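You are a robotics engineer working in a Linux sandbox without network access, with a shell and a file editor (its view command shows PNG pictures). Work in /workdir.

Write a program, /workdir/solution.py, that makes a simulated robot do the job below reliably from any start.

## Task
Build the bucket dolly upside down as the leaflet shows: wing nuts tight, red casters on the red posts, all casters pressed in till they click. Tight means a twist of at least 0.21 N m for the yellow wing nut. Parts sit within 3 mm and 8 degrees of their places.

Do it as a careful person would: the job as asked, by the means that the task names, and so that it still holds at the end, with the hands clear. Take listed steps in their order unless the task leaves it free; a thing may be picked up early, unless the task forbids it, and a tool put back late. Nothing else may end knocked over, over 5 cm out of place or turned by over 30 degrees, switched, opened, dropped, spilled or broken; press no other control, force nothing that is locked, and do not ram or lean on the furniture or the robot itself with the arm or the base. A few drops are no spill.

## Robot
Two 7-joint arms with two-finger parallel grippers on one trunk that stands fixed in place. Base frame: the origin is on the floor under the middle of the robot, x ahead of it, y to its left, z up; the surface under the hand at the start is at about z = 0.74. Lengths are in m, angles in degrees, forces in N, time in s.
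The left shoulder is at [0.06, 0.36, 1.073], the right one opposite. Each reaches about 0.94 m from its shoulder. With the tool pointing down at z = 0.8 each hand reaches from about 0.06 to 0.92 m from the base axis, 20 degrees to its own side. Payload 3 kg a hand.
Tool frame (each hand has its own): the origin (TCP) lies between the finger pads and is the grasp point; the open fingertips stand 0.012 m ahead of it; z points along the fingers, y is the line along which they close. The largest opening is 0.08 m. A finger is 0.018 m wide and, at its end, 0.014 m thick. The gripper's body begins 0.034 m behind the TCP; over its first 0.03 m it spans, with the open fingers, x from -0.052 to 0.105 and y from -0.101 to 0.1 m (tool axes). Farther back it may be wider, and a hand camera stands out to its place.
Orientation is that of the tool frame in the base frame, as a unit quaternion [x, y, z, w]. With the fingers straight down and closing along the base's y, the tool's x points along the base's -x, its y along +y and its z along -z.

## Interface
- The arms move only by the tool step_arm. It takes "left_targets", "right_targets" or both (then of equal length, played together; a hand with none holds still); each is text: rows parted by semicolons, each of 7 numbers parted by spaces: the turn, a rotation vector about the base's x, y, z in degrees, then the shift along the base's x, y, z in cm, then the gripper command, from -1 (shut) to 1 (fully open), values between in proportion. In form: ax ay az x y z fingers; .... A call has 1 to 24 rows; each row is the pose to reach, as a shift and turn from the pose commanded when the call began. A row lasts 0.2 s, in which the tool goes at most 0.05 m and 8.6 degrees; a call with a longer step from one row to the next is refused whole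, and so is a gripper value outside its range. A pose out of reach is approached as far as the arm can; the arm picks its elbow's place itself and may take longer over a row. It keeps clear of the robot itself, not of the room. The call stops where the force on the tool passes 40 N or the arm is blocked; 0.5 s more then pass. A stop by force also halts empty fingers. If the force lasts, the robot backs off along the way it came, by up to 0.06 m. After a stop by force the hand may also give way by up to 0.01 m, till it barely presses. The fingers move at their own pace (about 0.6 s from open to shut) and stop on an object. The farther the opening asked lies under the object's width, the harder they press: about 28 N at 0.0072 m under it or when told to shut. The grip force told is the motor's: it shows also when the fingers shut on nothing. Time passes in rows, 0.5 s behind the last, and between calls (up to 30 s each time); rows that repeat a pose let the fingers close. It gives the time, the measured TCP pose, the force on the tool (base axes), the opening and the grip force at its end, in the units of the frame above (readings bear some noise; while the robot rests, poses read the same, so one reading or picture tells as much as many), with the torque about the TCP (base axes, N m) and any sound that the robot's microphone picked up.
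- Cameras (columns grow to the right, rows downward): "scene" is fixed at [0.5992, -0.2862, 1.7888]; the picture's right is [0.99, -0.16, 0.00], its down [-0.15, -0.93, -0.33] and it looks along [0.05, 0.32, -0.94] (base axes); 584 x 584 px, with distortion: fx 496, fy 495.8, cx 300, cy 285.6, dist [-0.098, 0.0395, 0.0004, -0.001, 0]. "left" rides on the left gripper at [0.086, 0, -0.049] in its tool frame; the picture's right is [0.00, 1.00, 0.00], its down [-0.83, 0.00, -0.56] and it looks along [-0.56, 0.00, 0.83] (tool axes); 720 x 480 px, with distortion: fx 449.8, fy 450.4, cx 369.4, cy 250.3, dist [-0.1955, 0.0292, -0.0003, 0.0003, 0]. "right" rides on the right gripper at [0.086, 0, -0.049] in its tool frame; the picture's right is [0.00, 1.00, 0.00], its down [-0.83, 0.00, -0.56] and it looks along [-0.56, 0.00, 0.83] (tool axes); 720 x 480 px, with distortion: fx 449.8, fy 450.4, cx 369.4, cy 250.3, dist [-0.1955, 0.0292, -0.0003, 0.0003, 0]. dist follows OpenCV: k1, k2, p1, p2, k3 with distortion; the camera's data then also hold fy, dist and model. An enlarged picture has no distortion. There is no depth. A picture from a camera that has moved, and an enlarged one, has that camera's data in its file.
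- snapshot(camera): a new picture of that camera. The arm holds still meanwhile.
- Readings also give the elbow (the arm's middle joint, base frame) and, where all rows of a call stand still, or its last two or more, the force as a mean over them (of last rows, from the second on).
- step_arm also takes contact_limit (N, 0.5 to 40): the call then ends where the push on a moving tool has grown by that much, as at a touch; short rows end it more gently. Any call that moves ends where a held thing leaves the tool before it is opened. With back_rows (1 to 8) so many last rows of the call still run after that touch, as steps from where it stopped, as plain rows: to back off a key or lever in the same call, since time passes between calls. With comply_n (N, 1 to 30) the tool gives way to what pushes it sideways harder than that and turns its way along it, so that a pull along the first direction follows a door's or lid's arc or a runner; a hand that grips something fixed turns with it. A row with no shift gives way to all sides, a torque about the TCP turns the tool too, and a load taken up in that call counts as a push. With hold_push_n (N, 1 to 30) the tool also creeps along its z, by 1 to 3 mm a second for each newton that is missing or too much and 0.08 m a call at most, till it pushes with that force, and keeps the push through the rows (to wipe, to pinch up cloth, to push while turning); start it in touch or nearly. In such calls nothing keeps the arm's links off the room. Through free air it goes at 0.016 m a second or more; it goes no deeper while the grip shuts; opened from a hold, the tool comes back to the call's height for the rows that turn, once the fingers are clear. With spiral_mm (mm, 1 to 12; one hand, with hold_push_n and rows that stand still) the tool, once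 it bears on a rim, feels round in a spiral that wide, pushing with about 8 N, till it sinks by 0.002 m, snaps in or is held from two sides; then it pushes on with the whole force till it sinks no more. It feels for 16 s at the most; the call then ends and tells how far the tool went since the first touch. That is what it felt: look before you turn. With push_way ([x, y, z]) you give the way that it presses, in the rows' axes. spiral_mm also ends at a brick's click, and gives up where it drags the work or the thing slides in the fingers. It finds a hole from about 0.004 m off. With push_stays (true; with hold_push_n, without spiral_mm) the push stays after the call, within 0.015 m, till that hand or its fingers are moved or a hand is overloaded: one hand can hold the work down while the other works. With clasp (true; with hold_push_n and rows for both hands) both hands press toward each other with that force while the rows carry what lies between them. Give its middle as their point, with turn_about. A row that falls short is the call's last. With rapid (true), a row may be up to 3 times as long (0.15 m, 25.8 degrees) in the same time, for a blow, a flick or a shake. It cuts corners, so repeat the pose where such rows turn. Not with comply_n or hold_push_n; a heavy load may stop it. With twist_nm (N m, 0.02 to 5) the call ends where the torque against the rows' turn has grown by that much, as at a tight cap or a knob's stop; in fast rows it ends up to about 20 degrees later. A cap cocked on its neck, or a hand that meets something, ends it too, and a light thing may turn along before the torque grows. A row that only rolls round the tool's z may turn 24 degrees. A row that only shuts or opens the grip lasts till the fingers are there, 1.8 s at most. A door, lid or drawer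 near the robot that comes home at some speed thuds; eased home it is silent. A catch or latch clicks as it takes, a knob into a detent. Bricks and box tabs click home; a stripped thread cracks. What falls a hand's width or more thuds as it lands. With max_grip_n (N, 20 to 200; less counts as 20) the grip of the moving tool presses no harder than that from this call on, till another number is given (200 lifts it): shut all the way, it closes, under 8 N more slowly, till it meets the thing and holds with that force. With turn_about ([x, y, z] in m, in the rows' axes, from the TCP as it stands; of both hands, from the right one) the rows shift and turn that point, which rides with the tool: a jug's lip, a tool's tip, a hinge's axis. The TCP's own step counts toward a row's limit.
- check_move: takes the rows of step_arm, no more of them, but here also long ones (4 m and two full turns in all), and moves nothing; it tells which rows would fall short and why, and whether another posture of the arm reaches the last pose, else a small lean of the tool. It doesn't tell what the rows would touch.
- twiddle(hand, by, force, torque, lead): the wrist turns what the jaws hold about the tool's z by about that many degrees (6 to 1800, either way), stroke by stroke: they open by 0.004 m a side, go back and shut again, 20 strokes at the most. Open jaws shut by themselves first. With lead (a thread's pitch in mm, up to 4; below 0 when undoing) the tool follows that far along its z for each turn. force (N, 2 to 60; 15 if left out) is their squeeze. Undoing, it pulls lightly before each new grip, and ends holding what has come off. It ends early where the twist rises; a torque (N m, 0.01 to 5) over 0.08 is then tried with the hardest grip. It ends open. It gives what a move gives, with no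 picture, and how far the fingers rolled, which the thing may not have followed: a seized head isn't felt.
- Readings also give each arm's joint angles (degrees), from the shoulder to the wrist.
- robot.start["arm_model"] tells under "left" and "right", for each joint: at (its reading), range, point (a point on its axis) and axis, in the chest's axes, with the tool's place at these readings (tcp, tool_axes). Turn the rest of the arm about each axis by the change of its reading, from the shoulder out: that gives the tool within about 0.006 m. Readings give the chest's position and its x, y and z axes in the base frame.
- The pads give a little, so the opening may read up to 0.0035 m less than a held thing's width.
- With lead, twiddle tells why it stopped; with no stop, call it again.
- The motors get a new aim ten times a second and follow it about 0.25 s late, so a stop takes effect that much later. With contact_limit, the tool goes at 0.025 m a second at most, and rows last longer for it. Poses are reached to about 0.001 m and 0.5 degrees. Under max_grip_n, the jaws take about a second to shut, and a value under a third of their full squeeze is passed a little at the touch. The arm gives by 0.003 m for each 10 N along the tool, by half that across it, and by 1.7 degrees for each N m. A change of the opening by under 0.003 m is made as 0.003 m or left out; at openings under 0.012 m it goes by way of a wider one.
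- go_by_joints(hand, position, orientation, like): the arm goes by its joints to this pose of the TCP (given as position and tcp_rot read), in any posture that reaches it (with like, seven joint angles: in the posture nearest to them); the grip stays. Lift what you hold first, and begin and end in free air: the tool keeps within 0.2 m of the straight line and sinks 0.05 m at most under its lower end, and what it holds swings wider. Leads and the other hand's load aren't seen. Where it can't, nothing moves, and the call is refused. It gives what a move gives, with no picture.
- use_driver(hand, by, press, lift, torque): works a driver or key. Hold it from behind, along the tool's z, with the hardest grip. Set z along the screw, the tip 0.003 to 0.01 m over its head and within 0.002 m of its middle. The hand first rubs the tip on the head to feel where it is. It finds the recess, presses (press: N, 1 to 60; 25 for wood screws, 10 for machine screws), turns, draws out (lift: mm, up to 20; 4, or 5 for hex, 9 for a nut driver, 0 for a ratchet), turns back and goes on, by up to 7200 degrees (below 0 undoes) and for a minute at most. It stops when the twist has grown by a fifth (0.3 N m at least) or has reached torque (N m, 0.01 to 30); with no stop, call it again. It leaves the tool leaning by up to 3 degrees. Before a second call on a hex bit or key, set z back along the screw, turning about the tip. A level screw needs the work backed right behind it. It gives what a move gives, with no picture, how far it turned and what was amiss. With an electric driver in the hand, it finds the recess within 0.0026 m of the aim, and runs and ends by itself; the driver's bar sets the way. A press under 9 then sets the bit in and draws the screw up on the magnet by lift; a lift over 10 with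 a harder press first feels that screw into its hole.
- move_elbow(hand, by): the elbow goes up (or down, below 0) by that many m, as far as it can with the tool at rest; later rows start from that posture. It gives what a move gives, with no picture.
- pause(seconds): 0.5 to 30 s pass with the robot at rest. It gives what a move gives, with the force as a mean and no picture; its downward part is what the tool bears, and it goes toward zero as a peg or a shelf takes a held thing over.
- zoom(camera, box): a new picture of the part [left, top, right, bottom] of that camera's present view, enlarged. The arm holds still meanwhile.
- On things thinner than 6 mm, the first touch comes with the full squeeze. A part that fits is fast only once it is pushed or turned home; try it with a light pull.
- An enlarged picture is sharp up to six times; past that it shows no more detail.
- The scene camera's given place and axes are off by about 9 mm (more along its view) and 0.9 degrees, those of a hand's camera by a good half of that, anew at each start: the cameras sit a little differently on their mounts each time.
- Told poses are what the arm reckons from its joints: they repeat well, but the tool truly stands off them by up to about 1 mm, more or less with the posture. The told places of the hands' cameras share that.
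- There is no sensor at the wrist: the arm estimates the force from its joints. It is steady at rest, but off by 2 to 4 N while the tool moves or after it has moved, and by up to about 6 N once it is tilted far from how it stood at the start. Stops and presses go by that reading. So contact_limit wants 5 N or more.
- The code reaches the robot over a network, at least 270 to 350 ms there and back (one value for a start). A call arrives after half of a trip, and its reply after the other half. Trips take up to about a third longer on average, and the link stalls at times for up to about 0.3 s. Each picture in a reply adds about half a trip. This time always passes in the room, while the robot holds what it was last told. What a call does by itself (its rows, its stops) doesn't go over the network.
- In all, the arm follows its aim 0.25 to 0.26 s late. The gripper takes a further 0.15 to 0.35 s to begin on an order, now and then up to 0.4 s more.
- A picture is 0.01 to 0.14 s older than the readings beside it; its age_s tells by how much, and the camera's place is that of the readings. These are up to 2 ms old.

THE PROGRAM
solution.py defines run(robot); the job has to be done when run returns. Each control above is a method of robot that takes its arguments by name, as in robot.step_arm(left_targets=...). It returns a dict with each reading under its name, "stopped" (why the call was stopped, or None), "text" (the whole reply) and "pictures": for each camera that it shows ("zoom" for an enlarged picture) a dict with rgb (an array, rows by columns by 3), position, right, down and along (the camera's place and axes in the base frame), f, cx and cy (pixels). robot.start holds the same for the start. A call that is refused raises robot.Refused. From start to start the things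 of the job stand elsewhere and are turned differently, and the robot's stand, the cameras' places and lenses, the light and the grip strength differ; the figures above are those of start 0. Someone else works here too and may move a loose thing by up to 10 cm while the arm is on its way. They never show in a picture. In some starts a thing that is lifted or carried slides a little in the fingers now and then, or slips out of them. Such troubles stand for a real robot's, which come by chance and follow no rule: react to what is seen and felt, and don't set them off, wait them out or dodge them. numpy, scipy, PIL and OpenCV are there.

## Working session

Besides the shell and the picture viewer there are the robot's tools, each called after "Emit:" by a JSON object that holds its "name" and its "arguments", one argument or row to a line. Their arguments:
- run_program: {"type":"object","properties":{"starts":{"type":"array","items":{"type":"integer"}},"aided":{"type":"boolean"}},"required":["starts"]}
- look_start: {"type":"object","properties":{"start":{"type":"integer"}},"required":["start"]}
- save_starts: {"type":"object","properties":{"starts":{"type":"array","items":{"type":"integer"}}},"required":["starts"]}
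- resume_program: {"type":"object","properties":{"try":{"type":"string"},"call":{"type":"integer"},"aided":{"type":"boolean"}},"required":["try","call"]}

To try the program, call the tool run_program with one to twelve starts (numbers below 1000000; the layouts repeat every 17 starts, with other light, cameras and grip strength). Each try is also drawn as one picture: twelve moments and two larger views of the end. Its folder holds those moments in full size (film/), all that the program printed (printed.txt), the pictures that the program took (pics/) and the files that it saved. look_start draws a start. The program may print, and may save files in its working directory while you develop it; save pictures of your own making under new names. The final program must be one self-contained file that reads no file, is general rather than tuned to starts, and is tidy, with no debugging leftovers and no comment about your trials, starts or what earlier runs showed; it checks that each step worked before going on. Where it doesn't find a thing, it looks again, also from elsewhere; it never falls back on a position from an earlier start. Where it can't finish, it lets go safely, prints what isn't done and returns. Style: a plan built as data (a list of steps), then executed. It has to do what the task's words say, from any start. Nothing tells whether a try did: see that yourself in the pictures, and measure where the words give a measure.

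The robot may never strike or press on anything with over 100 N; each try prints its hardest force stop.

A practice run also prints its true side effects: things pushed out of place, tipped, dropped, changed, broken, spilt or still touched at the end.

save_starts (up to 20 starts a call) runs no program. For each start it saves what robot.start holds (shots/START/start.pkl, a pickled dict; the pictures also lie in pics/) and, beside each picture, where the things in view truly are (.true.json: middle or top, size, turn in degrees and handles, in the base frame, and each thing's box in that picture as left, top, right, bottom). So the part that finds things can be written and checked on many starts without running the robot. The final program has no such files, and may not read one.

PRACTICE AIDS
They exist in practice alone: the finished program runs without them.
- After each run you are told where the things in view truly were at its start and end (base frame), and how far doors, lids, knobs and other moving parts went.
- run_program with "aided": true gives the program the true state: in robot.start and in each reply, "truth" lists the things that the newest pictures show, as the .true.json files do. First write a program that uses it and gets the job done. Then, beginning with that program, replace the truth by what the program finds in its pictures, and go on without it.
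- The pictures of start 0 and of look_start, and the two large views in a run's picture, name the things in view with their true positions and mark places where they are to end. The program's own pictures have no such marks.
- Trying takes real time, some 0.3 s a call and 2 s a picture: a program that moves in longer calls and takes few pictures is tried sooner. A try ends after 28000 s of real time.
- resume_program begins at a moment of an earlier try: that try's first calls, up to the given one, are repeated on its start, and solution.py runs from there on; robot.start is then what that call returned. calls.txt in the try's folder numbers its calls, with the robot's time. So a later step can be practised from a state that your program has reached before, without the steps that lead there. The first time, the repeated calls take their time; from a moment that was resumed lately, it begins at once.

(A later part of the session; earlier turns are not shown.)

```bash
cd /workdir; sed -n 1,250p src/i_plan.py
```

```text
# ---------------------------------------------------------------- choosing grasps, places and ways

def box_points(xs, ys, zs):
    return np.array(list(itertools.product(xs, ys, zs)), float) * MM


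def carried(tools, points):
    """Points given in the tool's frame, for each of many tool poses."""
    return points @ tools[:, :3, :3].transpose(0, 2, 1) + tools[:, None, :3, 3]


STAND_OFF, HOVER, FINGER_SLACK = 70 * MM, 18 * MM, 4.5 * MM
BODY = np.vstack([box_points((-22, 0, 22), range(-102, 103, 12), [-34]), box_points((-52, -40), (-18, -6, 6, 18), (-44, -56)),
                  box_points((72, 85, 98, 112), (-17, -6, 6, 17), [-40])])
UPPER_BODY = np.vstack([box_points((-28, 28), range(-96, 97, 24), (-66, -100)), box_points([-48], (-12, 12), (-70, -90)),
                        box_points((52, 80, 105), (-12, 12), [-75]), box_points((-38, 0, 38), (-38, 0, 38), (-125, -160)),
                        box_points((-20, 20), (75, 100), [-130])])
BALL = 56 * MM * np.vstack([sphere_points(44)[19:], -Z])
TIPPINGS = [turn(Y, lean) @ DOWN for lean in (-24, -12, 0, 15, 30, 40, 46, 52)]
SKEWS = [(np.eye(4), 0)] + [(spin(unit(axis), sign * angle), angle / 12) for sign in (-1, 1)
                            for axis, angle in ((X, 15), (Z, 15), (Z, 35), (Z + X, 20), (Z - X, 20))]
PAD_SPOTS = [(x, z) for x in (-6, 0, 6) for z in (0, 4, 7.5, 10, 13.5, 17)]
ELBOW_SWIVELS, MOST_LEAN = np.radians((-45, 0, 45)), 62
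ONE_FINGER = np.vstack([box_points((-9, -3, 3, 9), (0.5, 6, 12, 18.5), [12])]
                       + [box_points((-9, 0, 9), (0.5, 10, thick), [z]) for z, thick in ((0, 20), (-12, 25), (-24, 31))])
FINGERS = np.vstack([ONE_FINGER, ONE_FINGER * (1, -1, 1)])
RELAY_COST, MAKESHIFT_COST, DEAD_END, GOOD_ENOUGH = 3.0, 11.0, 40.0, 8.0

Pick = namedtuple("Pick", "cost arm thing tool opening width within firm", defaults=[None, None, True])


class Place(namedtuple("Place", "cost target tool")):
    """A target, with the tool's pose for the held part to end there."""

    @property
    def hover(self):
        return shift(z=self.target.seat.mouth + HOVER) @ self.tool


@dataclass
class Target:
    """Where a part may go: its pose on the thing that bears the seat, or in the room."""
    seat: Seat
    anchor: Thing
    within: np.ndarray

    @property
    def at(self):
        return self.within if self.anchor is None else self.anchor.at @ self.within


@dataclass
class Load:
    """A part in a hand, with its pose in the tool's frame."""
    arm: Arm
    kind: str
    within: np.ndarray
    width: float
    firm: bool = True
    fumbles: int = 0


@functools.cache
def firm_grasps(kind):
    """The kind's grasps in which the fingers meet only the faces meant; those that hide a caster's stem cost more."""
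    shape, kept = SHAPES[kind], []
    for grasp in KINDS[kind].grasps:
        u, v, w = apply(inverse(grasp.at), shape.points).T
        if np.abs(v[(np.abs(u) < 11 * MM) & (w < 13.5 * MM)]).max() < grasp.width / 2 + MM:
            eye = (grasp.at @ CAMERA_IN_TOOL)[:3, 3]
            blind = kind.endswith("caster") and shape.hides(np.array([6 * MM * unit(eye * (1, 1, 0)) - 0.02 * Z]), eye).any()
            kept.append(grasp._replace(cost=grasp.cost + 0.8 * blind))
    return kept


def set_down_costs(kind, tools, width):
    """For each hold on a part, how hard it is to lay the part on a bare table with it."""
    costs = [np.full(len(tools), 5.0)]
    for rest in KINDS[kind].set_down:
        up = rest[2] @ tools[:, :3]
        fingers = (up[:, :3] @ FINGERS.T).min(axis=1) - np.abs(up[:, 1]) * width / 2
        room = np.minimum(fingers, (up[:, :3] @ BODY[::2].T).min(axis=1) - 3 * MM) + up[:, 3] - (SHAPES[kind].corners @ rest[2]).min()
        costs.append(np.where(room > 0, (np.degrees(np.arccos(np.clip(-up[:, 2], -1, 1))) / 30) ** 2, np.inf))
    return np.min(costs, axis=0)


@functools.cache
def makeshift_grasps(kind):
    """Less firm holds for a part that lies awkwardly: at the pads' edges, or askew so that closing turns the part.

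    Gives the tool's poses on the part before and after closing, the widths before and after, and the costs."""
    if kind == "red caster":
        return makeshift_grasps("grey caster")
    points, columns = evenly(SHAPES[kind].points, 600), []
    sides = np.array([spin(Y, angle) for angle in range(0, 360, 10)])
    flips = np.array([np.eye(4), spin(Z, 180)])[:, None]
    for span, (x, z) in itertools.product(KINDS[kind].spans, PAD_SPOTS):
        spot = shift(-x * MM, 0, -z * MM)
        square, usable = span.at @ sides @ spot @ flips, True
        onward = [set_down_costs(kind, tools, span.width) * kind.endswith("caster") for tools in square]
        for skew, cost in SKEWS:
            tools = span.at @ sides @ skew @ spot
            u, v, w = np.moveaxis((points - tools[:, None, :3, 3]) @ tools[:, :3, :3], 2, 0)
            between = (np.abs(u) < 10 * MM) & (w < 12.5 * MM)
            low, high = np.where(between, v, 0).min(axis=1), np.where(between, v, 0).max(axis=1)
            if cost == 0:
                usable = ((high - low < span.width + MM) & (high - low > 0.94 * span.width * (z > 12))
                          & ~((np.abs(u) < 0.025) & (w < -0.03)).any(axis=1))
            tools[:, :3, 3] += (low + high)[:, None] / 2 * tools[:, :3, 1]
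            keep = usable & (high - low < 0.073)
            costs = cost + 2 * (z / 10) ** 2 + abs(x) / 8 + 5 * (cost > 0) * ramp((high - low) / span.width, 0.95, 0.88)
            for before, after, later in zip(tools @ flips, square, onward):
                holds = before, after, np.maximum(high - low, span.width), np.full(len(sides), span.width), costs + later
                columns.append([np.float32(column[keep]) for column in holds])
    return [np.concatenate(column) for column in zip(*columns)]


class Relief:
    """The height of everything, widened by three margins."""

    def __init__(self, heights):
        self.tight, self.wide, self.broad = (cv2.dilate(heights, ROOM.disc(radius * MM)) for radius in (2, 6, 14))

    @staticmethod
    def above(heights, points):
        return (points[..., 2] - heights[ROOM.cells(points)]).min(axis=-1)

    def finger_room(self, tools, widths):
        """The room under the fingers, a little wider open than the widths, with the least and with a good margin."""
        points = carried(tools, FINGERS + np.sign(FINGERS) * Y * np.reshape(widths, (-1, 1, 1)) / 2)
        return self.above(self.tight, points), self.above(self.wide, points)

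    def body_room(self, arm, tools):
        """The room under the gripper's body, its camera and the links of the wrist, wherever the elbow may stand."""
        links = [tools[:, :3, 3] - WRIST_TO_TOOL * tools[:, :3, 2]]
        for wrist, forearm, hinge, *_ in (arm.posture(tools, swivel) for swivel in ELBOW_SWIVELS):
            links += [wrist, wrist + 0.076 * hinge, wrist + 0.06 * hinge - 0.13 * forearm]
        balls = (np.stack(links, axis=1)[:, :, None] + BALL).reshape(len(tools), len(links) * len(BALL), 3)
        return np.min([self.above(self.wide, carried(tools, BODY)), self.above(self.broad, carried(tools, UPPER_BODY)),
                       self.above(self.broad, balls) - 3 * MM], axis=0)


class Planner:
    def __init__(self, world, arms):
        self.world, self.arms = world, arms
        self.failures, self.latest, self.outlooks, self.impatience = [], None, {}, 0.0

    def strain(self, arm, relief, tools, widths, spare=0):
        """What it costs to work at these tool poses: infinite where the arm doesn't reach or the hand doesn't fit."""
        shape = tools.shape[:-2]
        tools, widths = tools.reshape(-1, 4, 4), np.broadcast_to(widths, shape).ravel()
        cost = np.full(len(tools), np.inf)
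        lean = np.degrees(np.arccos(np.clip(-tools[:, 2, 2], -1, 1)))
        usable = np.flatnonzero((lean < MOST_LEAN) & (np.linalg.norm(tools[:, :2, 3] - arm.shoulder[:2], axis=1) < 0.95))
        for index in np.array_split(usable, 1 + len(usable) // 2500):
            index = index[arm.reaches(tools[index], spare)]
            index = index[arm.reaches(tools[index] @ shift(z=-STAND_OFF), spare) & arm.reaches(shift(z=0.045) @ tools[index], spare)]
            tight, wide = relief.finger_room(tools[index], widths[index])
            index, tight, wide = (values[tight > MM] for values in (index, tight, wide))
            body = np.minimum(relief.body_room(arm, tools[index]), relief.body_room(arm, tools[index] @ shift(z=-STAND_OFF)))
            posture = arm.posture(tools[index])
            cost[index] = (np.where(body > 2 * MM, ramp(body, 15 * MM, 2 * MM), np.inf) + (lean[index] / 30) ** 2
                           + 1.5 * ramp(wide, 0, -8 * MM) + 0.7 * ramp(tight, 3.5 * MM, MM)
                           + ramp(posture.slack, 15 * MM, 3 * MM) + ramp(posture.slack, 3 * MM, 0) + ramp(posture.bend, 22, 10)
                           + ramp(np.abs(posture.twist), 125, TWIST_RANGE) + np.abs(posture.twist) / 400)
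        for failed_arm, failed in self.failures:
            alike = np.sum(tools[:, :3, :3] * failed[:3, :3], axis=(1, 2)) > 2.85
            cost += 2.5 * (failed_arm is arm) * alike * (np.linalg.norm(tools[:, :3, 3] - failed[:3, 3], axis=1) < 0.025)
        return cost.reshape(shape)

    @staticmethod
    def way_cost(arm, tools):
        """A small cost for getting to these poses, so that a choice once made is kept."""
        far = np.linalg.norm(tools[..., :3, 3] - arm.pose[:3, 3], axis=-1)
        turned = np.sum(tools[..., :3, :3] * arm.pose[:3, :3], axis=(-2, -1))
        return 0.6 * ramp(far, 0.1, 0.6) + 0.6 * ramp(turned, 2.99, 2.93) + 0.6 * ramp(far, 0.075, 0.1)

    def free_spots(self, relief):
        """Flat places on the table, the roomiest first; none near the base while it may yet be moved."""
        world = self.world
        low = cv2.erode(relief.tight, ROOM.disc(0.012))
        flat = (relief.broad - low < 1.5 * MM) & (distance_inside(world.table) > 0.04) & (world.bulky == 0)
        points = ROOM.points(TABLE)[::5, ::5].reshape(-1, 3)
        points = points[flat[ROOM.cells(points)] & (np.linalg.norm(points - world.base.core, axis=1) < 0.55)]
        points = points[[self.remoteness(point) < 0.81 for point in points]]
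        points[:, 2] = [world.floor_at(point) for point in points]
        cells = ROOM.cells(points)
        room = distance_inside(flat)[cells].clip(0, 0.04) + distance_inside(relief.tight < TABLE + 0.02)[cells].clip(0, 0.12) / 2
        lane = 0.0 if world.built else 0.24
        usable = (np.abs(relief.tight[cells] - points[:, 2]) < 3 * MM) & (np.abs(points - world.base.core)[:, 1] >= lane)
        spots = []
        for k in np.argsort(-room):
            if usable[k] and all(length(points[k] - spot) > 0.065 for spot in spots):
                spots.append(points[k])
        return spots

    def floor_places(self, kind, relief, rests):
        """Poses of a part on the free spots, standing in these ways."""
        shape, poses = SHAPES[kind], []
        outline = evenly(shape.points, 120)
        for (k, spot), rest in itertools.product(enumerate(self.free_spots(relief)), rests):
            for yaw in ANY_TURN[:1] if kind == "socket" and rest[2, 2] > 0.99 else ANY_TURN[k % 2::2]:
                at = pose(turn(Z, yaw) @ rest)
                at[:3, 3] = spot - apply(at, shape.middle) * (1, 1, 0) - apply(at, shape.corners)[:, 2].min() * Z
                if relief.wide[ROOM.cells(apply(at, outline))].max() < spot[2] + 2.5 * MM:
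                    poses.append(at)
        return poses

    def relays(self, kind, relief):
        """Where a part may be set down on its way, to be taken anew."""
        targets = [Target(OPEN_FLOOR, None, at) for at in self.floor_places(kind, relief, KINDS[kind].set_down)]
        if kind.endswith("caster"):
            targets += [Target(seat, anchor, seat.at @ spin(Z, angle))
                        for seat, anchor in self.world.holders() for angle in seat.turns
                        if seat.kind != kind and self.vacant(anchor.at @ seat.at)]
        return targets

    def nearest_arm(self, point):
        return min(self.arms, key=lambda arm: length(point - arm.shoulder))

    def remoteness(self, point):
        return length((point - self.nearest_arm(point).shoulder)[:2])

    def vacant(self, at):
        """Whether no loose part is in or over the mouth of a seat."""
        around = at[:3, 3] + np.array([radius * MM * toward(angle) for radius in (0, 10, 20) for angle in ANY_TURN[::2]])
        return not any(thing.shape.hides(apply(inverse(thing.at), around - 2 * MM * Z), apply(inverse(thing.at), around + Z)).any()
                       for thing in self.world.loose)

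    def seat_value(self, seat):
        """Far casters come first, while the hand has room."""
        return 6 * (seat in CASTER_SEATS) * (0.9 - self.remoteness(apply(self.world.base.at, seat.at[:3, 3])))

    def outlook(self, kind, with_relays, held=False):
        """The targets for a kind of part, the cost that remains at each, and the least cost in all for each arm and grasp."""
        key = kind, with_relays, held
        if key not in self.outlooks:
            relays = self.relays(kind, Relief(self.world.heights())) if with_relays else []
            relief = Relief(self.world.heights([part for part in self.world.loose if part.kind == kind and not held]))
            self.outlooks[key] = self.weigh_targets(kind, relief, relays)
        return self.outlooks[key]

    def weigh_targets(self, kind, relief, relays):
        base = self.world.base
        finals = [Target(seat, base, seat.at @ spin(Z, angle)) for seat in SEATS for angle in seat.turns
                  if seat.kind == kind and seat not in self.world.built]
        targets = finals + relays
        values = np.array([self.seat_value(final.seat) for final in finals] + [DEAD_END] * len(relays))
```

```bash
cd /workdir; sed -n 250,480p src/i_plan.py
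```

```text
        values = np.array([self.seat_value(final.seat) for final in finals] + [DEAD_END] * len(relays))
        if not targets:
            return targets, values, {arm: np.inf for arm in self.arms}
        tools, widths, own = self.tools_for(kind, [shift(z=t.seat.let_go_at) @ t.at for t in targets], firm_grasps(kind))
        costs = {arm: self.strain(arm, relief, tools, widths).min(axis=1) for arm in self.arms}
        extra = np.array([RELAY_COST + (t.anchor is base) for t in relays])
        for _ in range(4):
            onward = {arm: (costs[arm] + values[:, None]).min(axis=0) for arm in self.arms}
            again = np.min([(costs[arm] + own + onward[arm]).min(axis=1) for arm in self.arms], axis=0)
            values[len(finals):] = np.minimum(again[len(finals):] + extra, DEAD_END)
        return targets, values, onward

    @staticmethod
    def tools_for(kind, poses, grasps):
        """Tool poses by pose, symmetry and grasp; and each grasp's width and own cost."""
        turns = np.array([spin(Z, angle) for angle in KINDS[kind].symmetries])
        at, widths, own = (np.array(column) for column in zip(*grasps))
        return np.array(poses)[:, None, None] @ turns[:, None] @ at, widths, own

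    def buried(self, thing):
        """Whether another loose part lies over this one."""
        points = apply(thing.at, evenly(thing.shape.points, 100))
        return any(other.shape.hides(apply(inverse(other.at), points), apply(inverse(other.at), points + Z), -MM).sum() > 3
                   for other in self.world.loose if other is not thing)

    def cheapest(self, arm, thing, relief, tools, widths, costs, spare=0):
        """The best of many tool poses on a thing: its cost, and its index into the flattened poses."""
        aside = np.linalg.norm((tools @ shift(z=-STAND_OFF) - arm.pose)[..., :3, 3], axis=-1) > 0.04
        aside |= np.sum(tools[..., :3, :3] * arm.pose[:3, :3], axis=(-2, -1)) < 2.7
        cost = (self.strain(arm, relief, tools, widths, spare) + self.way_cost(arm, tools) + self.impatience * aside
                + costs + 3 * thing.misses).ravel()
        return cost.min(), cost.argmin()

    def firm_pick(self, arm, thing, relief, onward):
        tools, widths, own = self.tools_for(thing.kind, [thing.at], firm_grasps(thing.kind))
        cost, k = self.cheapest(arm, thing, relief, tools, widths, own + onward + 4 * self.buried(thing))
        tool, width = tools.reshape(-1, 4, 4)[k], widths[k % len(widths)]
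        return Pick(cost, arm, thing, tool, width + 2 * FINGER_SLACK, width, inverse(tool) @ thing.at)

    def makeshift_pick(self, arm, thing, relief, onward):
        """The best makeshift grasp. For a nut, whose low wing may lie on the floor, the fingertips go right down."""
        holds = makeshift_grasps(thing.kind)
        from_above = holds[0][:, :3, 2] @ thing.at[2, :3] < -np.cos(np.radians(MOST_LEAN))
        tools, shut, extents, widths, own = (column[from_above] for column in holds)
        extents = np.maximum(extents - 3 * MM, 4 * MM)
        if not thing.kind.endswith("caster"):
            least_tilts = np.degrees(np.arccos((shut[:, 2, :3] @ np.array(TIPPINGS)[:, 2].T).max(axis=1).clip(-1, 1)))
            own = own + (least_tilts - max(tilt(thing.at) - 72, 12)).clip(0, 52) / 4
        cost, k = self.cheapest(arm, thing, relief, thing.at @ tools, extents, own + onward + 4 * self.buried(thing), -2)
        tool = thing.at @ tools[k:k + 1]
        room = relief.finger_room(tool, extents[k])[0][0]
        deeper = shift(z=-min(room, relief.body_room(arm, tool)[0] - MM) * (thing.kind == "nut" and room < 6 * MM))
        return Pick(cost + MAKESHIFT_COST, arm, thing, deeper @ tool[0], float(extents[k]) + 2 * FINGER_SLACK, float(widths[k]),
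                    inverse(deeper @ thing.at @ shut[k]) @ thing.at, firm=False)

    def choose_pick(self, things):
        """The part, arm and grasp with which a seat is filled most easily."""
        around, kinds = {thing: Relief(self.world.heights([thing])) for thing in things}, {thing.kind for thing in things}
        for with_relays in (False, True):
            onward = {kind: self.outlook(kind, with_relays)[2] for kind in kinds}
            picks = [self.firm_pick(arm, thing, around[thing], onward[thing.kind][arm]) for thing in things for arm in self.arms]
            if min(pick.cost for pick in picks) < GOOD_ENOUGH:
                break
        if min(pick.cost for pick in picks) > MAKESHIFT_COST + 3:
            picks += [self.makeshift_pick(arm, thing, around[thing], min(np.min(cost) for cost in onward[thing.kind].values()))
                      for thing in things for arm in self.arms]
        return self.feasible(picks, f"no grasp brings the {things[0].kind} to its seat")

    def can_pick(self, things):
        try:
            return bool(things and self.choose_pick(things))
        except Trouble:
            return False

    def best_place(self, load, relief, targets, values):
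        if not targets:
            return Place(np.inf, None, None)
        tools = self.tools_for(load.kind, [t.at for t in targets], [Grasp(inverse(load.within), load.width, 0)])[0][:, :, 0]
        lifted = np.array([shift(z=t.seat.let_go_at) for t in targets])[:, None] @ tools
        cost = self.strain(load.arm, relief, lifted, load.width) + np.reshape(values, (-1, 1)) + self.way_cost(load.arm, tools)
        if not load.firm:
            cost += 12 * np.linalg.norm(tools[..., :3, 3] - load.arm.pose[:3, 3], axis=-1)
        k = np.unravel_index(cost.argmin(), cost.shape)
        return Place(cost[k], targets[k[0]], tools[k])

    def choose_place(self, load, finish):
        """Where the held part goes next (to its seat only with finish), and the tool's pose for the part to end there."""
        world, relief = self.world, Relief(self.world.heights())
        seats = [seat for seat in world.open_seats(load.kind) if finish and self.vacant(world.base.at @ seat.at)]
        for with_relays, limit in ((False, GOOD_ENOUGH), (True, np.inf)):
            targets, values, _ = self.outlook(load.kind, with_relays, held=True)
            barred = [t.seat.kind == load.kind and t.seat not in seats for t in targets]
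            place = self.best_place(load, relief, targets, np.where(barred, np.inf, values))
            if place.cost < limit:
                return place
        return self.makeshift_place(load, relief)

    def makeshift_place(self, load, relief):
        """A roomy spot for a part that can't be stood squarely: a caster as it hangs, others as upright as may be."""
        tips = not load.kind.endswith("caster")
        rests = [tool @ load.within[:3, :3] for tool in [load.arm.pose[:3, :3]] + TIPPINGS * tips]
        poses = self.floor_places(load.kind, relief, rests)
        crowding = sum(ramp(cv2.dilate(relief.broad, ROOM.disc(radius)) - relief.tight, 2 * MM, height)
                       for radius, height in ((0.022, 5 * MM), (0.036, 8 * MM), (0.06, 0.05)))
        crowding += 2 * ramp(distance_inside(self.world.table), 0.1, 0.04) + 3 * (relief.tight > TABLE + DECK / 2)
        values = np.array([15 * abs(self.remoteness(at[:3, 3]) - 0.63) + 1.5 * crowding[ROOM.cells(at[:3, 3])]
                           + tips * (tilt(at) - min(map(tilt, rests))) / 3 for at in poses])
        places = [self.best_place(load, relief, [Target(floor, None, at) for at in poses], values + extra)
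                  for floor, extra in ((OPEN_FLOOR, 0), (LAST_RESORT, 5))]
        return self.feasible(places, f"no place takes the {load.kind} as it is held")

    def lowest(self, load, place):
        """How far above its end the part is when it comes to rest or the fingers run out of room."""
        seat = place.target.seat
        heights = np.arange(seat.rests_at + 0.5 * MM, seat.let_go_at, MM)
        tools = np.array([shift(z=height) @ place.tool for height in heights])
        relief = Relief(self.world.heights())
        room = np.minimum(relief.finger_room(tools, load.width)[0], relief.body_room(load.arm, tools) + 5 * MM * (seat is not LAST_RESORT))
        return min(heights[room > MM], default=seat.let_go_at)

    def choose_handle(self, move):
        """The arm and the grasp on a post with which to draw the base along."""
        base = self.world.base
        relief = Relief(self.world.heights([base, *(self.world.built.get(seat) for seat in SOCKET_SEATS)]))
        tools, width = base.at @ np.array([grasp.at for grasp in POST_GRASPS]), POST_GRASPS[0].width
        lever = np.linalg.norm(np.cross(tools[:, :3, 3] - base.core, unit(move))[:, 2:], axis=1)
        pushing = (tools[:, :3, 3] - base.core) @ move < 0
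        picks = []
        for arm in self.arms:
            costs = 20 * lever + 3 * pushing + np.where(arm.reaches(shift(*move) @ tools, 2), 0, np.inf)
            cost, k = self.cheapest(arm, base, relief, tools, width, costs)
            picks.append(Pick(cost, arm, base, tools[k], width + 3 * FINGER_SLACK, width))
        return self.feasible(picks, "no post is within reach")

    def choose_touch(self, caster):
        """The arm and the pose at which its shut fingertips bear on top of a caster's wheel."""
        relief, top, picks = Relief(self.world.heights([caster])), apply(caster.at, WHEEL) + 0.025 * Z, []
        rotations = [turn(Z, yaw) @ turn(Y, lean) @ DOWN for yaw in ANY_TURN for lean in either_way(0, 8, 16, 24, 32, 40)]
        tools = np.array([pose(r, top - r @ (-9 * MM * np.sign(round(r[2, 0], 3)), 0, 12 * MM)) for r in rotations])
        for arm in self.arms:
            cost, k = self.cheapest(arm, caster, relief, tools, 0.0, 0.0)
            picks.append(Pick(cost, arm, caster, tools[k], 0.0))
        return self.feasible(picks, "the caster is out of reach")

    @staticmethod
    def feasible(choices, complaint):
        best = min(choices, key=lambda choice: choice.cost)
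        if best.cost >= DEAD_END:
            raise Trouble(complaint)
        return best

    def turning_room(self, nut, point, opening):
        """The arm that can turn farthest with its upright tool at the point over a nut, and its lowest and highest yaw."""
        relief, ranges = Relief(self.world.heights([nut])), []
        for arm in self.arms:
            yaws = heading(point - arm.shoulder) + TWIST_MIDDLE * arm.side + np.arange(-150, 151, 10)
            tools = np.array([pose(pointing(yaw), point) for yaw in yaws])
            labels, count = ndimage.label(np.isfinite(self.strain(arm, relief, tools, opening - 2 * FINGER_SLACK)))
            for run in (yaws[labels == k + 1] for k in range(count)):
                ranges.append((np.ptp(run) + 100 * arm.posture(tools[0]).slack - 30 * self.way_cost(arm, tools).min(), arm, run))
        if not ranges or np.ptp(max(ranges, key=lambda entry: entry[0])[2]) < 190:
            raise Trouble("no hand has room to turn the nut")
        _, arm, run = max(ranges, key=lambda entry: entry[0])
        return arm, run[0], run[-1]

    def route(self, arm, goal, width, load):
        """Rows that lead over everything to the goal, low and with a load over the table; None if the joints allow no way."""
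        relief, on_table = Relief(self.world.heights()), distance_inside(self.world.table)
        best, least = None, np.inf
        for rise in np.arange(0, 0.31, 0.025):
            start, end = (arm.raised(tool, min(arm.pose[2, 3], goal[2, 3]) + rise) for tool in (arm.pose, goal))
            for way in arm.swings(start, end):
                inside = on_table[ROOM.cells(way[:, :3, 3])]
                cost = rise + 5 * (load is not None) * max(min(0.09, inside[0], inside[-1]) - inside.min() - 0.005, 0)
                if cost >= least:
                    continue
                tools = np.array([blend(a, b, share) for a, b in zip(way, way[1:]) for share in (0, 1 / 3, 2 / 3)] + [end])
                rooms = [relief.finger_room(tools, width)[1], relief.body_room(arm, tools)]
                if load is not None:
                    rooms.append(relief.above(relief.wide, carried(tools @ load.within, evenly(SHAPES[load.kind].points, 80))))
                if np.min(rooms) > 13 * MM:
                    up = [] if start is arm.pose else straight(arm.pose, start) + [start]
                    best, least = up + list(way[1:]) + ([] if end is goal else [end] + straight(end, goal)), cost
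            if least <= rise:
                break
        return best

    def clear_moves(self, moves):
        """Those of the moves on which the base stays on the table and runs into nothing."""
        world, base = self.world, self.world.base
        others = cv2.dilate(world.heights([base, *world.built.values()]), ROOM.disc(6 * MM))
        outline, on_table = apply(base.at, base.shape.points), distance_inside(world.table)
        for move in moves:
            way = outline + np.linspace(0, 1, 17)[:, None, None] * move
            grazed = (others[ROOM.cells(way)] > way[..., 2] + 2 * MM).sum(axis=1)
            if not move.any() or grazed.max() <= grazed[0] and on_table[ROOM.cells(base.core + move)] > 0.125:
                yield move

    def base_shift(self):
        """How to move the base so that its studs and posts are within easy reach."""
        def shortfall(move):
            def far(seats):
                return np.array([self.remoteness(apply(self.world.base.at, seat.at[:3, 3]) + move) for seat in seats])
            return 10 * np.sum((far(NUT_SEATS) - 0.775).clip(0)) + np.sum((far(CASTER_SEATS) - 0.785).clip(0)) + 0.15 * length(move)

        best = next(self.clear_moves(sorted(box_points(range(0, -201, -5), range(-60, 61, 10), [0]), key=shortfall)))
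        return best if shortfall(best) < shortfall(np.zeros(3)) - 0.012 else None

    def freeing_shift(self, part):
        """How to move the base aside so that a part that lies too close to it can be picked."""
        base, home = self.world.base, self.world.base.at
        away = heading(base.core - part.core)
        moves = [far * toward(away + angle) for far in (0.05, 0.085, 0.12) for angle in sorted(either_way(0, 30, 55, 80), key=abs)]
        for move in list(self.clear_moves(moves)):
            base.at = shift(*move) @ home
            free = self.can_pick([part])
            base.at = home
            self.outlooks.clear()
            if free:
                return move
        raise Trouble(f"the {part.kind} lies where no hand gets at it")
```

```bash
cd /workdir; sed -n 230,422p runs/033_start218/log.txt | cut -c1-200
```

```text
== drop the sockets into the posts [call 249, t 637, real 1273, cpu 88, mb 351]
  pick socket c1.1 w26/35 r (0.649,0.119,0.779) lean 0@78 tw -96 bend 52 sl 43 part [649.2, 119.3, 744.0] yaw 0.3 tilt 0.1 [1s]
  pick socket c1.1 w26/35 r (0.649,0.119,0.779) lean 0@78 tw -96 bend 52 sl 43 part [649.2, 119.3, 744.0] yaw 0.3 tilt 0.1 [0s]
    #251 snapshot {'camera': 'right'}
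  review socket t:0.77 socket:0.94 socket:0.93 socket:0.96 | base [708.5, -145.6, 738.9] yaw -97.4 tilt 0.0 [0s]
  seen socket q 0.94 [650.9, 119.8, 743.6] yaw -0.9 tilt 0.2  hand yaw -179.7
  pick socket c0.6 w26/35 r (0.651,0.120,0.779) lean 0@51 tw -5 bend 53 sl 41 part [650.9, 119.8, 743.6] yaw -0.9 tilt 0.2 [0s]
    #253 snapshot {'camera': 'right'}
  review socket t:0.74 socket:0.91 socket:0.90 socket:0.91 socket:0.88 | base [708.5, -145.6, 738.9] yaw -97.4 tilt 0.0 [1s]
  seen socket q 0.91 [650.1, 119.0, 743.4] yaw 2.0 tilt 0.1  hand yaw 89.4
  pick socket c0.0 w26/35 r (0.650,0.119,0.778) lean 0@-95 tw -8 bend 53 sl 41 part [650.1, 119.0, 743.4] yaw 2.0 tilt 0.1 [0s]
    #255 step r 7 {'contact_limit': 8.0}   p [0.6495, 0.1189, 0.7775] yaw 92.1 F [0.5, 3.4, 1.3] Tz 0.0 w 0.035
    shut w 0.0251 F [0.5, 3.2, 1.6]
  grasped w 0.0251 f 32.4 joints [44.0, 61.0, -8.0, 67.0, 8.0, 52.0, -57.0]
  place socket 3 c0.8 r (0.611,-0.053,0.816) lean 0@177 tw -23 bend 36 sl 175 t0 [0s]
    #259 snapshot {'camera': 'right'}
  held q 0.87 turn [-0.5, -0.0, -0.0] shift [0.7, 0.2, -1.4]  joints [38.0, 30.0, -9.0, 110.0, 8.0, 40.0, -74.0]
  review base:0.02 socket t:0.58 | base [708.5, -145.6, 738.9] yaw -97.4 tilt 0.0 [1s]
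    #261 snapshot {'camera': 'right'}
  place socket 5 c0.7 r (0.596,-0.265,0.815) lean 1@-33 tw -6 bend 27 sl 262 t0 [0s]
    #263 snapshot {'camera': 'right'}
  held q 0.95 turn [-0.1, -0.1, 0.0] shift [0.6, 0.0, -0.5]  joints [30.0, 20.0, -20.0, 129.0, 12.0, 32.0, -60.0]
  review base:0.76 caster t:0.16 grey cas:0.05 | base [722.3, -218.8, 738.9] yaw -178.0 tilt 0.0 [1s]
    #266 step r 5 {'contact_limit': 8.0} stopped in row 2 (right hand): the force on the tool changed by as much as was asked; the commanded pose now l  p [0.5964, -0.263, 0.8403] yaw 62.0 F [2.1, 3.8
    #267 step r 5 {'contact_limit': 8.0} stopped in row 3 (right hand): the force on the tool changed by as much as was asked; the commanded pose now l  p [0.5962, -0.2631, 0.8403] yaw 62.0 F [1.2, 1.
    #268 step r 3 {'hold_push_n': 8, 'spiral_mm': 4, 'push_way': [0, 0, -1]} stopped in row 3 (right hand): it sank and bears again, or is held from two sides; the commanded pose is now t  p [0.596, -
      TEXT time_s: 681.8 | left_position: [0.3003, 0.6487, 1.0806] | left_tcp_rot: [-0.425, 0.905, 0.002, 0.0] | left_ft_force: [-1.4, 0.4, -0.1] | left_mean force: [-1.68, 0.3, -0.35] | left_ft_torqu
    #271 snapshot {'camera': 'right'}
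  review base:0.75 caster t:0.17 red cast:0.08 grey cas:0.07 socket:0.96 | base [725.1, -216.6, 739.1] yaw -178.8 tilt 0.0 [3s]
  seen socket q 0.96 [597.4, -260.5, 781.3] yaw -27.0 tilt 0.3  hand yaw 62.8
  sits socket 5 True [0.2, -0.4, -0.2] yaw 151.8 tilt 0.3
== draw the base within reach [call 271, t 685, real 1382, cpu 98, mb 351]
  shift [-0.02  0.01  0.  ]
  pick base c1.9 w34/47 r (0.643,-0.109,0.800) lean 0@-123 tw 7 bend 35 sl 168 part [725.1, -216.6, 739.1] yaw -178.8 tilt 0.0 [0s]
    #273 snapshot {'camera': 'right'}
  review base:0.80 | base [725.8, -216.6, 738.6] yaw -178.8 tilt 0.0 [0s]
  seen base q 0.80 [725.8, -216.6, 738.6] yaw -178.8 tilt 0.0  hand yaw 61.2
  pick base c1.2 w34/47 r (0.644,-0.109,0.800) lean 0@-95 tw 7 bend 35 sl 168 part [725.8, -216.6, 738.6] yaw -178.8 tilt 0.0 [0s]
  shift [-0.02  0.01  0.  ]
    #275 step r 7 {'contact_limit': 8.0}   p [0.6439, -0.1096, 0.7997] yaw 61.1 F [1.0, 2.7, 2.0] Tz 0.2 w 0.0471
    shut w 0.0339 F [0.9, 2.8, 2.0]
  grasped w 0.0339 f 33.3 joints [36.0, 39.0, -13.0, 107.0, 13.0, 36.0, -46.0]
    #277 step r 5 {'contact_limit': 16}   p [0.624, -0.0994, 0.7996] yaw 61.2 F [3.0, 2.3, 1.9] Tz 0.15 w 0.0339
    #281 snapshot {'camera': 'right'}
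== drop the sockets into the posts [call 281, t 705, real 1420, cpu 100, mb 351]
  pick socket c1.5 w26/35 l (0.737,0.266,0.775) lean 0@-71 tw 102 bend 39 sl 117 part [737.1, 265.5, 739.5] yaw 3.8 tilt 0.2 [0s]
  pick socket c1.5 w26/35 l (0.737,0.266,0.775) lean 0@-71 tw 102 bend 39 sl 117 part [737.1, 265.5, 739.5] yaw 3.8 tilt 0.2 [0s]
    #283 go_b l 1 {'hand': 'left', 'like': [0.0, 14.0, 0.0, 108.0, 0.0, 58.0, -45.0]}   p [0.6798, 0.361, 1.0299] yaw -45.1 F [-2.5, -1.3, 0.0] Tz -0.16 w 0.0248 J [-0.9, 14.4, 0.9, 105.8, -0.1, 59.8,
    #285 snapshot {'camera': 'left'}
  review socket t:0.71 socket:0.97 socket:0.90 | base [706.7, -205.3, 738.8] yaw -178.0 tilt 0.0 [0s]
  seen socket q 0.97 [736.7, 265.5, 739.4] yaw 2.5 tilt 0.1  hand yaw 49.0
  pick socket c0.3 w26/35 l (0.737,0.265,0.774) lean 0@149 tw 101 bend 39 sl 117 part [736.7, 265.5, 739.4] yaw 2.5 tilt 0.1 [0s]
    #287 step l 7 {'contact_limit': 8.0}   p [0.7363, 0.2649, 0.7753] yaw 47.6 F [-1.6, 0.4, 1.1] Tz 0.08 w 0.0348
    shut w 0.0246 F [-1.8, 0.3, 1.0]
  grasped w 0.0246 f 33.1 joints [15.0, 48.0, -8.0, 93.0, 10.0, 40.0, 50.0]
  place socket 4 c1.5 l (0.624,-0.099,0.816) lean 0@-122 tw 131 bend 49 sl 79 t0 [0s]
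    #291 snapshot {'camera': 'left'}
  held q 0.98 turn [0.1, -0.5, -0.0] shift [-0.1, -0.0, 0.2]  joints [44.0, 46.0, -6.0, 82.0, 5.0, 53.0, 84.0]
  review base:0.78 | base [706.8, -204.3, 739.1] yaw -178.0 tilt 0.0 [0s]
    #293 step l 6 {'contact_limit': 8.0}   p [0.6241, -0.0977, 0.819] yaw 46.9 F [-1.4, -1.5, 2.0] Tz 0.01 w 0.0246
    #296 snapshot {'camera': 'left'}
  review base:0.78 socket:0.83 socket:0.98 | base [706.9, -204.2, 739.1] yaw -178.1 tilt 0.0 [1s]
  seen socket q 0.98 [624.0, -97.3, 781.4] yaw 1.7 tilt 0.1  hand yaw 47.0
  sits socket 4 True [0.1, -0.3, -0.1] yaw 179.8 tilt 0.1
== drop the sockets into the posts [call 296, t 739, real 1478, cpu 104, mb 351]
  pick socket c2.1 w26/35 r (0.650,0.170,0.778) lean 10@104 tw -26 bend 53 sl 23 part [649.7, 171.0, 743.5] yaw -0.2 tilt 0.1 [0s]
  pick socket c2.1 w26/35 r (0.650,0.170,0.778) lean 10@104 tw -26 bend 53 sl 23 part [649.7, 171.0, 743.5] yaw -0.2 tilt 0.1 [0s]
    #298 go_b r 1 {'hand': 'right', 'like': [0.0, 14.0, 0.0, 108.0, 0.0, 58.0, -45.0]}   p [0.6798, -0.3612, 1.0301] yaw 44.9 F [1.2, 2.5, -1.6] Tz -0.03 w 0.08 J [0.0, 14.4, -0.1, 105.7, 0.0, 60.0, -
    #300 snapshot {'camera': 'right'}
  review socket t:0.83 socket:0.89 socket:0.94 socket:0.87 | base [706.9, -204.2, 739.1] yaw -178.1 tilt 0.0 [1s]
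  seen socket q 0.94 [650.2, 168.8, 743.3] yaw 0.3 tilt 0.1  hand yaw 104.8
  pick socket c0.9 w26/35 r (0.651,0.168,0.778) lean 10@120 tw -41 bend 58 sl 15 part [650.2, 168.8, 743.3] yaw 0.3 tilt 0.1 [0s]
    #302 step r 7 {'contact_limit': 8.0}   p [0.6495, 0.1685, 0.778] yaw 120.4 F [1.4, 2.1, 2.1] Tz 0.12 w 0.0348
    shut w 0.0251 F [1.6, 1.9, 2.0]
  grasped w 0.0251 f 32.8 joints [30.0, 72.0, 20.0, 51.0, -11.0, 58.0, -78.0]
  place socket 3 c1.1 r (0.783,-0.093,0.816) lean 10@122 tw -64 bend 63 sl 26 t0 [0s]
    #306 snapshot {'camera': 'right'}
  held q 0.84 turn [0.2, -0.2, -0.0] shift [1.3, -0.2, -1.0]  joints [6.0, 60.0, 21.0, 60.0, -9.0, 65.0, -100.0]
  review base:0.78 socket t:0.61 socket:0.90 | base [707.3, -205.5, 738.5] yaw -177.8 tilt 0.0 [1s]
    #309 step r 5 {'contact_limit': 8.0}   p [0.7825, -0.0933, 0.8198] yaw 122.4 F [0.5, 2.0, 1.9] Tz 0.06 w 0.0251
    #312 snapshot {'camera': 'right'}
  review base:0.75 socket t:0.57 socket:0.92 socket:0.97 | base [707.2, -205.2, 738.3] yaw -178.0 tilt 0.0 [2s]
  seen socket q 0.97 [782.6, -93.6, 780.7] yaw 3.1 tilt 0.1  hand yaw 122.6
  sits socket 3 True [0.0, 0.3, 0.2] yaw -178.9 tilt 0.1
== drop the sockets into the posts [call 312, t 776, real 1533, cpu 108, mb 351]
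  pick socket c1.7 w26/35 r (0.692,0.154,0.778) lean 10@62 tw 18 bend 50 sl 16 part [692.8, 155.4, 742.6] yaw 2.5 tilt 0.2 [0s]
  pick socket c1.7 w26/35 r (0.692,0.154,0.778) lean 10@62 tw 18 bend 50 sl 16 part [692.8, 155.4, 742.6] yaw 2.5 tilt 0.2 [0s]
    #314 snapshot {'camera': 'right'}
  review socket t:0.80 socket:0.89 | base [707.2, -205.2, 738.3] yaw -178.0 tilt 0.0 [0s]
  seen socket q 0.89 [692.8, 155.3, 742.5] yaw -0.1 tilt 0.3  hand yaw 62.3
  pick socket c0.3 w26/35 r (0.692,0.154,0.777) lean 10@61 tw 21 bend 49 sl 16 part [692.8, 155.3, 742.5] yaw -0.1 tilt 0.3 [0s]
    #316 step r 7 {'contact_limit': 8.0}   p [0.6914, 0.1532, 0.7796] yaw 60.1 F [0.7, 0.7, 2.3] Tz 0.07 w 0.0351
    shut w 0.0251 F [0.7, 0.6, 2.3]
  grasped w 0.0251 f 33.2 joints [34.0, 71.0, 8.0, 51.0, -5.0, 50.0, -21.0]
  place socket 2 c1.1 r (0.836,-0.243,0.815) lean 10@62 tw -16 bend 50 sl 40 t0 [0s]
    #320 snapshot {'camera': 'right'}
  held q 0.88 turn [0.4, -1.1, -0.1] shift [0.2, -0.3, -0.1]  joints [1.0, 56.0, 9.0, 66.0, 1.0, 52.0, -57.0]
  review base:0.79 socket t:0.67 red cast:0.05 grey cas:0.24 | base [706.8, -205.5, 738.2] yaw -177.9 tilt 0.0 [2s]
    #323 step r 5 {'contact_limit': 8.0} stopped in row 2 (right hand): the force on the tool changed by as much as was asked; the commanded pose now l  p [0.8369, -0.2431, 0.8414] yaw 62.1 F [0.7, 1.
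    #324 step r 5 {'contact_limit': 8.0} stopped in row 3 (right hand): the force on the tool changed by as much as was asked; the commanded pose now l  p [0.8364, -0.2434, 0.8413] yaw 62.0 F [0.7, 0.
    #325 step r 3 {'hold_push_n': 8, 'spiral_mm': 4, 'push_way': [0, 0, -1]} stopped in row 3 (right hand): it sank and bears again, or is held from two sides; the commanded pose is now t  p [0.8378, 
      TEXT time_s: 811.5 | left_position: [0.3012, 0.6497, 1.0807] | left_tcp_rot: [-0.421, 0.907, -0.001, -0.002] | left_ft_force: [-1.7, -0.6, 1.3] | left_mean force: [-1.69, -0.59, 1.09] | left_ft_
    #328 snapshot {'camera': 'right'}
  review base:0.77 socket t:0.66 red cast:0.06 grey cas:0.27 socket:0.51 | base [709.7, -203.2, 738.2] yaw -175.2 tilt 0.0 [3s]
  seek socket 1 [[840.0, -236.0, 785.0, 1]] [1s]
  seen socket q 0.57 [840.2, -235.8, 776.1] yaw 2.6 tilt 1.4  hand yaw 62.9
  sits socket 2 False [1.1, 1.7, -4.3] yaw 177.8 tilt 1.4
== drop the sockets into the posts [call 328, t 815, real 1626, cpu 115, mb 351]
  pick socket c4.5 w26/35 l (0.797,0.262,0.775) lean 1@85 tw 103 bend 49 sl 58 part [796.7, 262.8, 739.6] yaw 3.9 tilt 1.2 [1s]
  pick socket c4.5 w26/35 l (0.797,0.262,0.775) lean 1@85 tw 103 bend 49 sl 58 part [796.7, 262.8, 739.6] yaw 3.9 tilt 1.2 [0s]
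    #330 go_b l 1 {'hand': 'left', 'like': [0.0, 14.0, 0.0, 108.0, 0.0, 58.0, -45.0]}   p [0.6795, 0.3601, 1.0298] yaw -45.0 F [-2.3, -0.1, 1.1] Tz -0.09 w 0.0346 J [0.1, 14.3, -0.1, 105.9, 0.1, 59.8,
    #332 snapshot {'camera': 'left'}
  review socket t:0.74 socket:0.96 | base [709.7, -203.2, 738.2] yaw -175.2 tilt 0.0 [0s]
  seen socket q 0.96 [796.9, 264.7, 739.4] yaw 3.2 tilt 0.8  hand yaw 49.0
  pick socket c3.3 w26/35 l (0.797,0.264,0.774) lean 1@96 tw 101 bend 49 sl 57 part [796.9, 264.7, 739.4] yaw 3.2 tilt 0.8 [0s]
    #334 step l 7 {'contact_limit': 8.0}   p [0.7967, 0.2636, 0.775] yaw 48.4 F [-2.4, -1.1, 0.9] Tz 0.09 w 0.0346
    shut w 0.0248 F [-2.4, -1.1, 0.7]
  grasped w 0.0248 f 32.8 joints [15.0, 58.0, -10.0, 73.0, 10.0, 50.0, 51.0]
  place a free spot c4.1 l (0.670,0.030,0.775) lean 0@-180 tw 118 bend 41 sl 107 t0 [1s]
    #338 snapshot {'camera': 'left'}
  held q 0.95 turn [0.4, 0.1, -0.0] shift [-0.2, -0.2, -0.2]  joints [35.0, 47.0, -8.0, 91.0, 8.0, 42.0, 69.0]
  review  | base [709.7, -203.2, 738.2] yaw -175.2 tilt 0.0 [0s]
    #340 step l 1 {'contact_limit': 6}   p [0.6701, 0.0296, 0.7763] yaw 45.0 F [-1.0, -0.4, 0.5] Tz -0.15 w 0.0248
    #343 snapshot {'camera': 'left'}
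  review socket t:0.62 socket:0.95 | base [709.7, -203.2, 738.2] yaw -175.2 tilt 0.0 [0s]
  seen socket q 0.95 [670.3, 30.5, 739.7] yaw 0.4 tilt 0.2  hand yaw 45.0
== drop the sockets into the posts [call 343, t 852, real 1681, cpu 120, mb 351]
  pick socket c1.5 w26/35 r (0.670,0.030,0.775) lean 0@59 tw 122 bend 45 sl 77 part [670.3, 30.5, 739.7] yaw 0.4 tilt 0.2 [0s]
  pick socket c1.5 w26/35 r (0.670,0.030,0.775) lean 0@59 tw 122 bend 45 sl 77 part [670.3, 30.5, 739.7] yaw 0.4 tilt 0.2 [0s]
    #345 go_b r 1 {'hand': 'right', 'like': [0.0, 14.0, 0.0, 108.0, 0.0, 58.0, -45.0]}   p [0.6799, -0.3587, 1.0292] yaw 45.1 F [1.0, 0.6, 2.2] Tz 0.0 w 0.0351 J [-3.2, 14.6, 3.7, 105.5, -1.3, 60.2, -
    #347 snapshot {'camera': 'right'}
  review base:0.62 socket:0.92 | base [710.1, -203.1, 738.1] yaw -175.4 tilt 0.0 [1s]
  seen socket q 0.92 [670.1, 29.6, 739.3] yaw -1.2 tilt 0.1  hand yaw -44.8
  pick socket c0.3 w26/35 r (0.670,0.030,0.774) lean 0@-110 tw 124 bend 46 sl 77 part [670.1, 29.6, 739.3] yaw -1.2 tilt 0.1 [0s]
    #349 step r 7 {'contact_limit': 8.0}   p [0.6703, 0.0297, 0.7736] yaw -46.7 F [-0.4, 1.8, 1.1] Tz 0.05 w 0.0351
    shut w 0.025 F [-0.1, 1.5, 1.2]
  grasped w 0.025 f 33.1 joints [36.0, 54.0, -4.0, 80.0, 4.0, 46.0, 77.0]
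  place socket 1 c1.1 r (0.721,-0.338,0.815) lean 0@-173 tw 87 bend 40 sl 144 t0 [0s]
    #353 snapshot {'camera': 'right'}
  held q 0.96 turn [0.1, -0.2, 0.1] shift [1.7, -0.1, -2.5]  joints [9.0, 35.0, -8.0, 102.0, 6.0, 43.0, 39.0]
  review base:0.86 caster t:0.30 red cast:0.07 grey cas:0.07 grey cas:0.28 | base [709.0, -203.0, 738.3] yaw -175.2 tilt 0.0 [3s]
  place socket 1 c0.2 r (0.722,-0.339,0.813) lean 0@112 tw 87 bend 40 sl 143 t0 [0s]
    #356 step r 5 {'contact_limit': 8.0} stopped in row 2 (right hand): the force on the tool changed by as much as was asked; the commanded pose now l  p [0.7212, -0.338, 0.8384] yaw -40.0 F [-0.4, 0
    #357 step r 5 {'contact_limit': 8.0} stopped in row 3 (right hand): the force on the tool changed by as much as was asked; the commanded pose now l  p [0.7214, -0.338, 0.838] yaw -40.0 F [2.1, 0.9
    #358 step r 3 {'hold_push_n': 8, 'spiral_mm': 4, 'push_way': [0, 0, -1]} stopped in row 3 (right hand): it sank and bears again, or is held from two sides; the commanded pose is now t  p [0.7215, 
      TEXT time_s: 888.6 | left_position: [0.3001, 0.6492, 1.0799] | left_tcp_rot: [-0.422, 0.907, 0.003, 0.0] | left_ft_force: [-2.6, 1.3, 0.1] | left_mean force: [-2.04, 1.08, 0.16] | left_ft_torque
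    #361 snapshot {'camera': 'right'}
  review base:0.81 caster t:0.27 red cast:0.09 red cast:0.12 grey cas:0.07 grey cas:0.32 grey cas:0.30 socket:0.49 socket:0.97 | base [709.2, -203.7, 738.3] yaw -174.9 tilt 0.0 [4s]
  seen socket q 0.97 [721.7, -338.3, 780.6] yaw 5.3 tilt 0.2  hand yaw -40.1
  sits socket 1 True [-0.4, 0.2, 0.0] yaw -179.9 tilt 0.2
== drop the sockets into the posts [call 361, t 892, real 1772, cpu 129, mb 351]
  pick socket c16.2 w26/32 r (0.838,-0.235,0.818) lean 1@68 tw 96 bend 61 sl 20 part [838.1, -234.1, 776.1] yaw 1.8 tilt 1.3 [5s]
  pick socket c16.2 w26/32 r (0.838,-0.235,0.818) lean 1@68 tw 96 bend 61 sl 20 part [838.1, -234.1, 776.1] yaw 1.8 tilt 1.3 [1s]
    #363 snapshot {'camera': 'right'}
  review base:0.78 caster t:0.25 red cast:0.11 red cast:0.13 grey cas:0.37 grey cas:0.24 socket:0.48 | base [709.8, -203.4, 738.2] yaw -174.9 tilt 0.0 [3s]
  seek socket 1 [[840.0, -233.0, 785.0, 1]] [1s]
  seen socket q 0.51 [839.6, -232.4, 776.0] yaw 42.6 tilt 1.4  hand yaw -43.0
  pick socket c15.5 w26/32 r (0.840,-0.233,0.818) lean 1@113 tw 101 bend 64 sl 14 part [839.6, -232.4, 776.0] yaw 42.6 tilt 1.4 [1s]
    #365 step r 7 {'contact_limit': 8.0}   p [0.84, -0.233, 0.8176] yaw -47.6 F [1.5, 3.2, 0.7] Tz -0.04 w 0.0319
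    shut w 0.025 F [1.8, 3.2, 0.6]
  grasped w 0.025 f 33.0 joints [12.0, 67.0, -6.0, 50.0, 8.0, 64.0, 54.0]
  place socket 2 c0.7 r (0.841,-0.234,0.823) lean 0@-171 tw 94 bend 64 sl 14 t0 [0s]
    #369 snapshot {'camera': 'right'}
  held q 0.55 turn [-0.5, -10.8, -0.1] shift [-7.4, 0.5, -1.5]  joints [12.0, 63.0, -6.0, 50.0, 6.0, 67.0, 48.0]
  review base:0.83 caster t:0.18 red cast:0.11 red cast:0.17 grey cas:0.39 | base [709.6, -203.2, 738.1] yaw -175.0 tilt 0.0 [3s]
  place socket 2 c1.3 r (0.841,-0.233,0.822) lean 11@-67 tw -47 bend 59 sl 22 t0 [0s]
    #371 snapshot {'camera': 'right'}
  held q 0.52 turn [0.2, 2.5, 9.0] shift [-6.2, -1.8, 6.9]  joints [5.0, 60.0, 11.0, 56.0, -22.0, 64.0, -89.0]
  review base:0.68 caster t:0.22 red cast:0.06 grey cas:0.28 | base [709.7, -203.4, 738.1] yaw -175.0 tilt 0.0 [3s]
  place socket 2 c0.8 r (0.844,-0.240,0.829) lean 8@-69 tw -59 bend 62 sl 18 t0 [0s]
    #374 step r 6 {'contact_limit': 8.0} stopped in row 5 (right hand): the force on the tool changed by as much as was asked; the commanded pose now l  p [0.844, -0.2398, 0.8419] yaw 119.0 F [0.9, 3.
    #375 step r 3 {'contact_limit': 8.0} stopped in row 3 (right hand): the force on the tool changed by as much as was asked; the commanded pose now l  p [0.8443, -0.2399, 0.8418] yaw 118.7 F [1.8, 3
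    #378 snapshot {'camera': 'right'}
  review base:0.66 caster t:0.23 red cast:0.07 grey cas:0.24 socket:0.22 | base [710.2, -203.5, 738.3] yaw -174.9 tilt 0.0 [3s]
  seek socket 1 [] [1s]
  TROUBLE the socket isn't where it was
== get clear [call 378, t 945, real 1887, cpu 155, mb 351]
== find the parts [call 380, t 952, real 1894, cpu 155, mb 351]
    #383 snapshot {'camera': 'scene'}
    #384 zoom {'camera': 'scene', 'box': [237, 171, 500, 434]}
    #385 zoom {'camera': 'scene', 'box': [102, 149, 365, 412]}
    #386 zoom {'camera': 'scene', 'box': [322, 193, 583, 454]}
  seek socket 1 [[863.0, -250.0, 749.0, 0]] [1s]
  seek red caster 2 [[819.0, -346.0, 770.0, 63], [831.0, -406.0, 768.0, 99]] [1s]
  seek grey caster 3 [[647.0, -409.0, 811.0, 1], [838.0, -449.0, 757.0, 99], [953.0, -289.0, 756.0, 90]] [2s]
== drop the sockets into the posts [call 386, t 959, real 1936, cpu 172, mb 489]
  pick socket c17.8 w26/32 r (0.867,-0.253,0.777) lean 10@-31 tw 89 bend 52 sl 12 part [863.3, -250.4, 740.0] yaw -0.7 tilt 0.0 [1s]
  pick socket c17.8 w26/32 r (0.867,-0.253,0.777) lean 10@-31 tw 89 bend 52 sl 12 part [863.3, -250.4, 740.0] yaw -0.7 tilt 0.0 [0s]
    #387 go_b r 1 {'hand': 'right', 'like': [0.0, 14.0, 0.0, 108.0, 0.0, 58.0, -45.0]}   p [0.6801, -0.3607, 1.0295] yaw 44.9 F [0.1, 3.1, 3.1] Tz -0.17 w 0.0348 J [-0.6, 14.5, 0.5, 105.7, -0.1, 59.9,
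    #389 snapshot {'camera': 'right'}
  review base:0.90 caster t:0.68 socket:0.00 red cast:0.88 red cast:0.79 grey cas:0.13 grey cas:0.82 | base [709.7, -203.7, 738.3] yaw -174.9 tilt 0.0 [2s]
  seek socket 1 [[928.0, -158.0, 750.0, 82]] [1s]
  TROUBLE the socket isn't where it was
```

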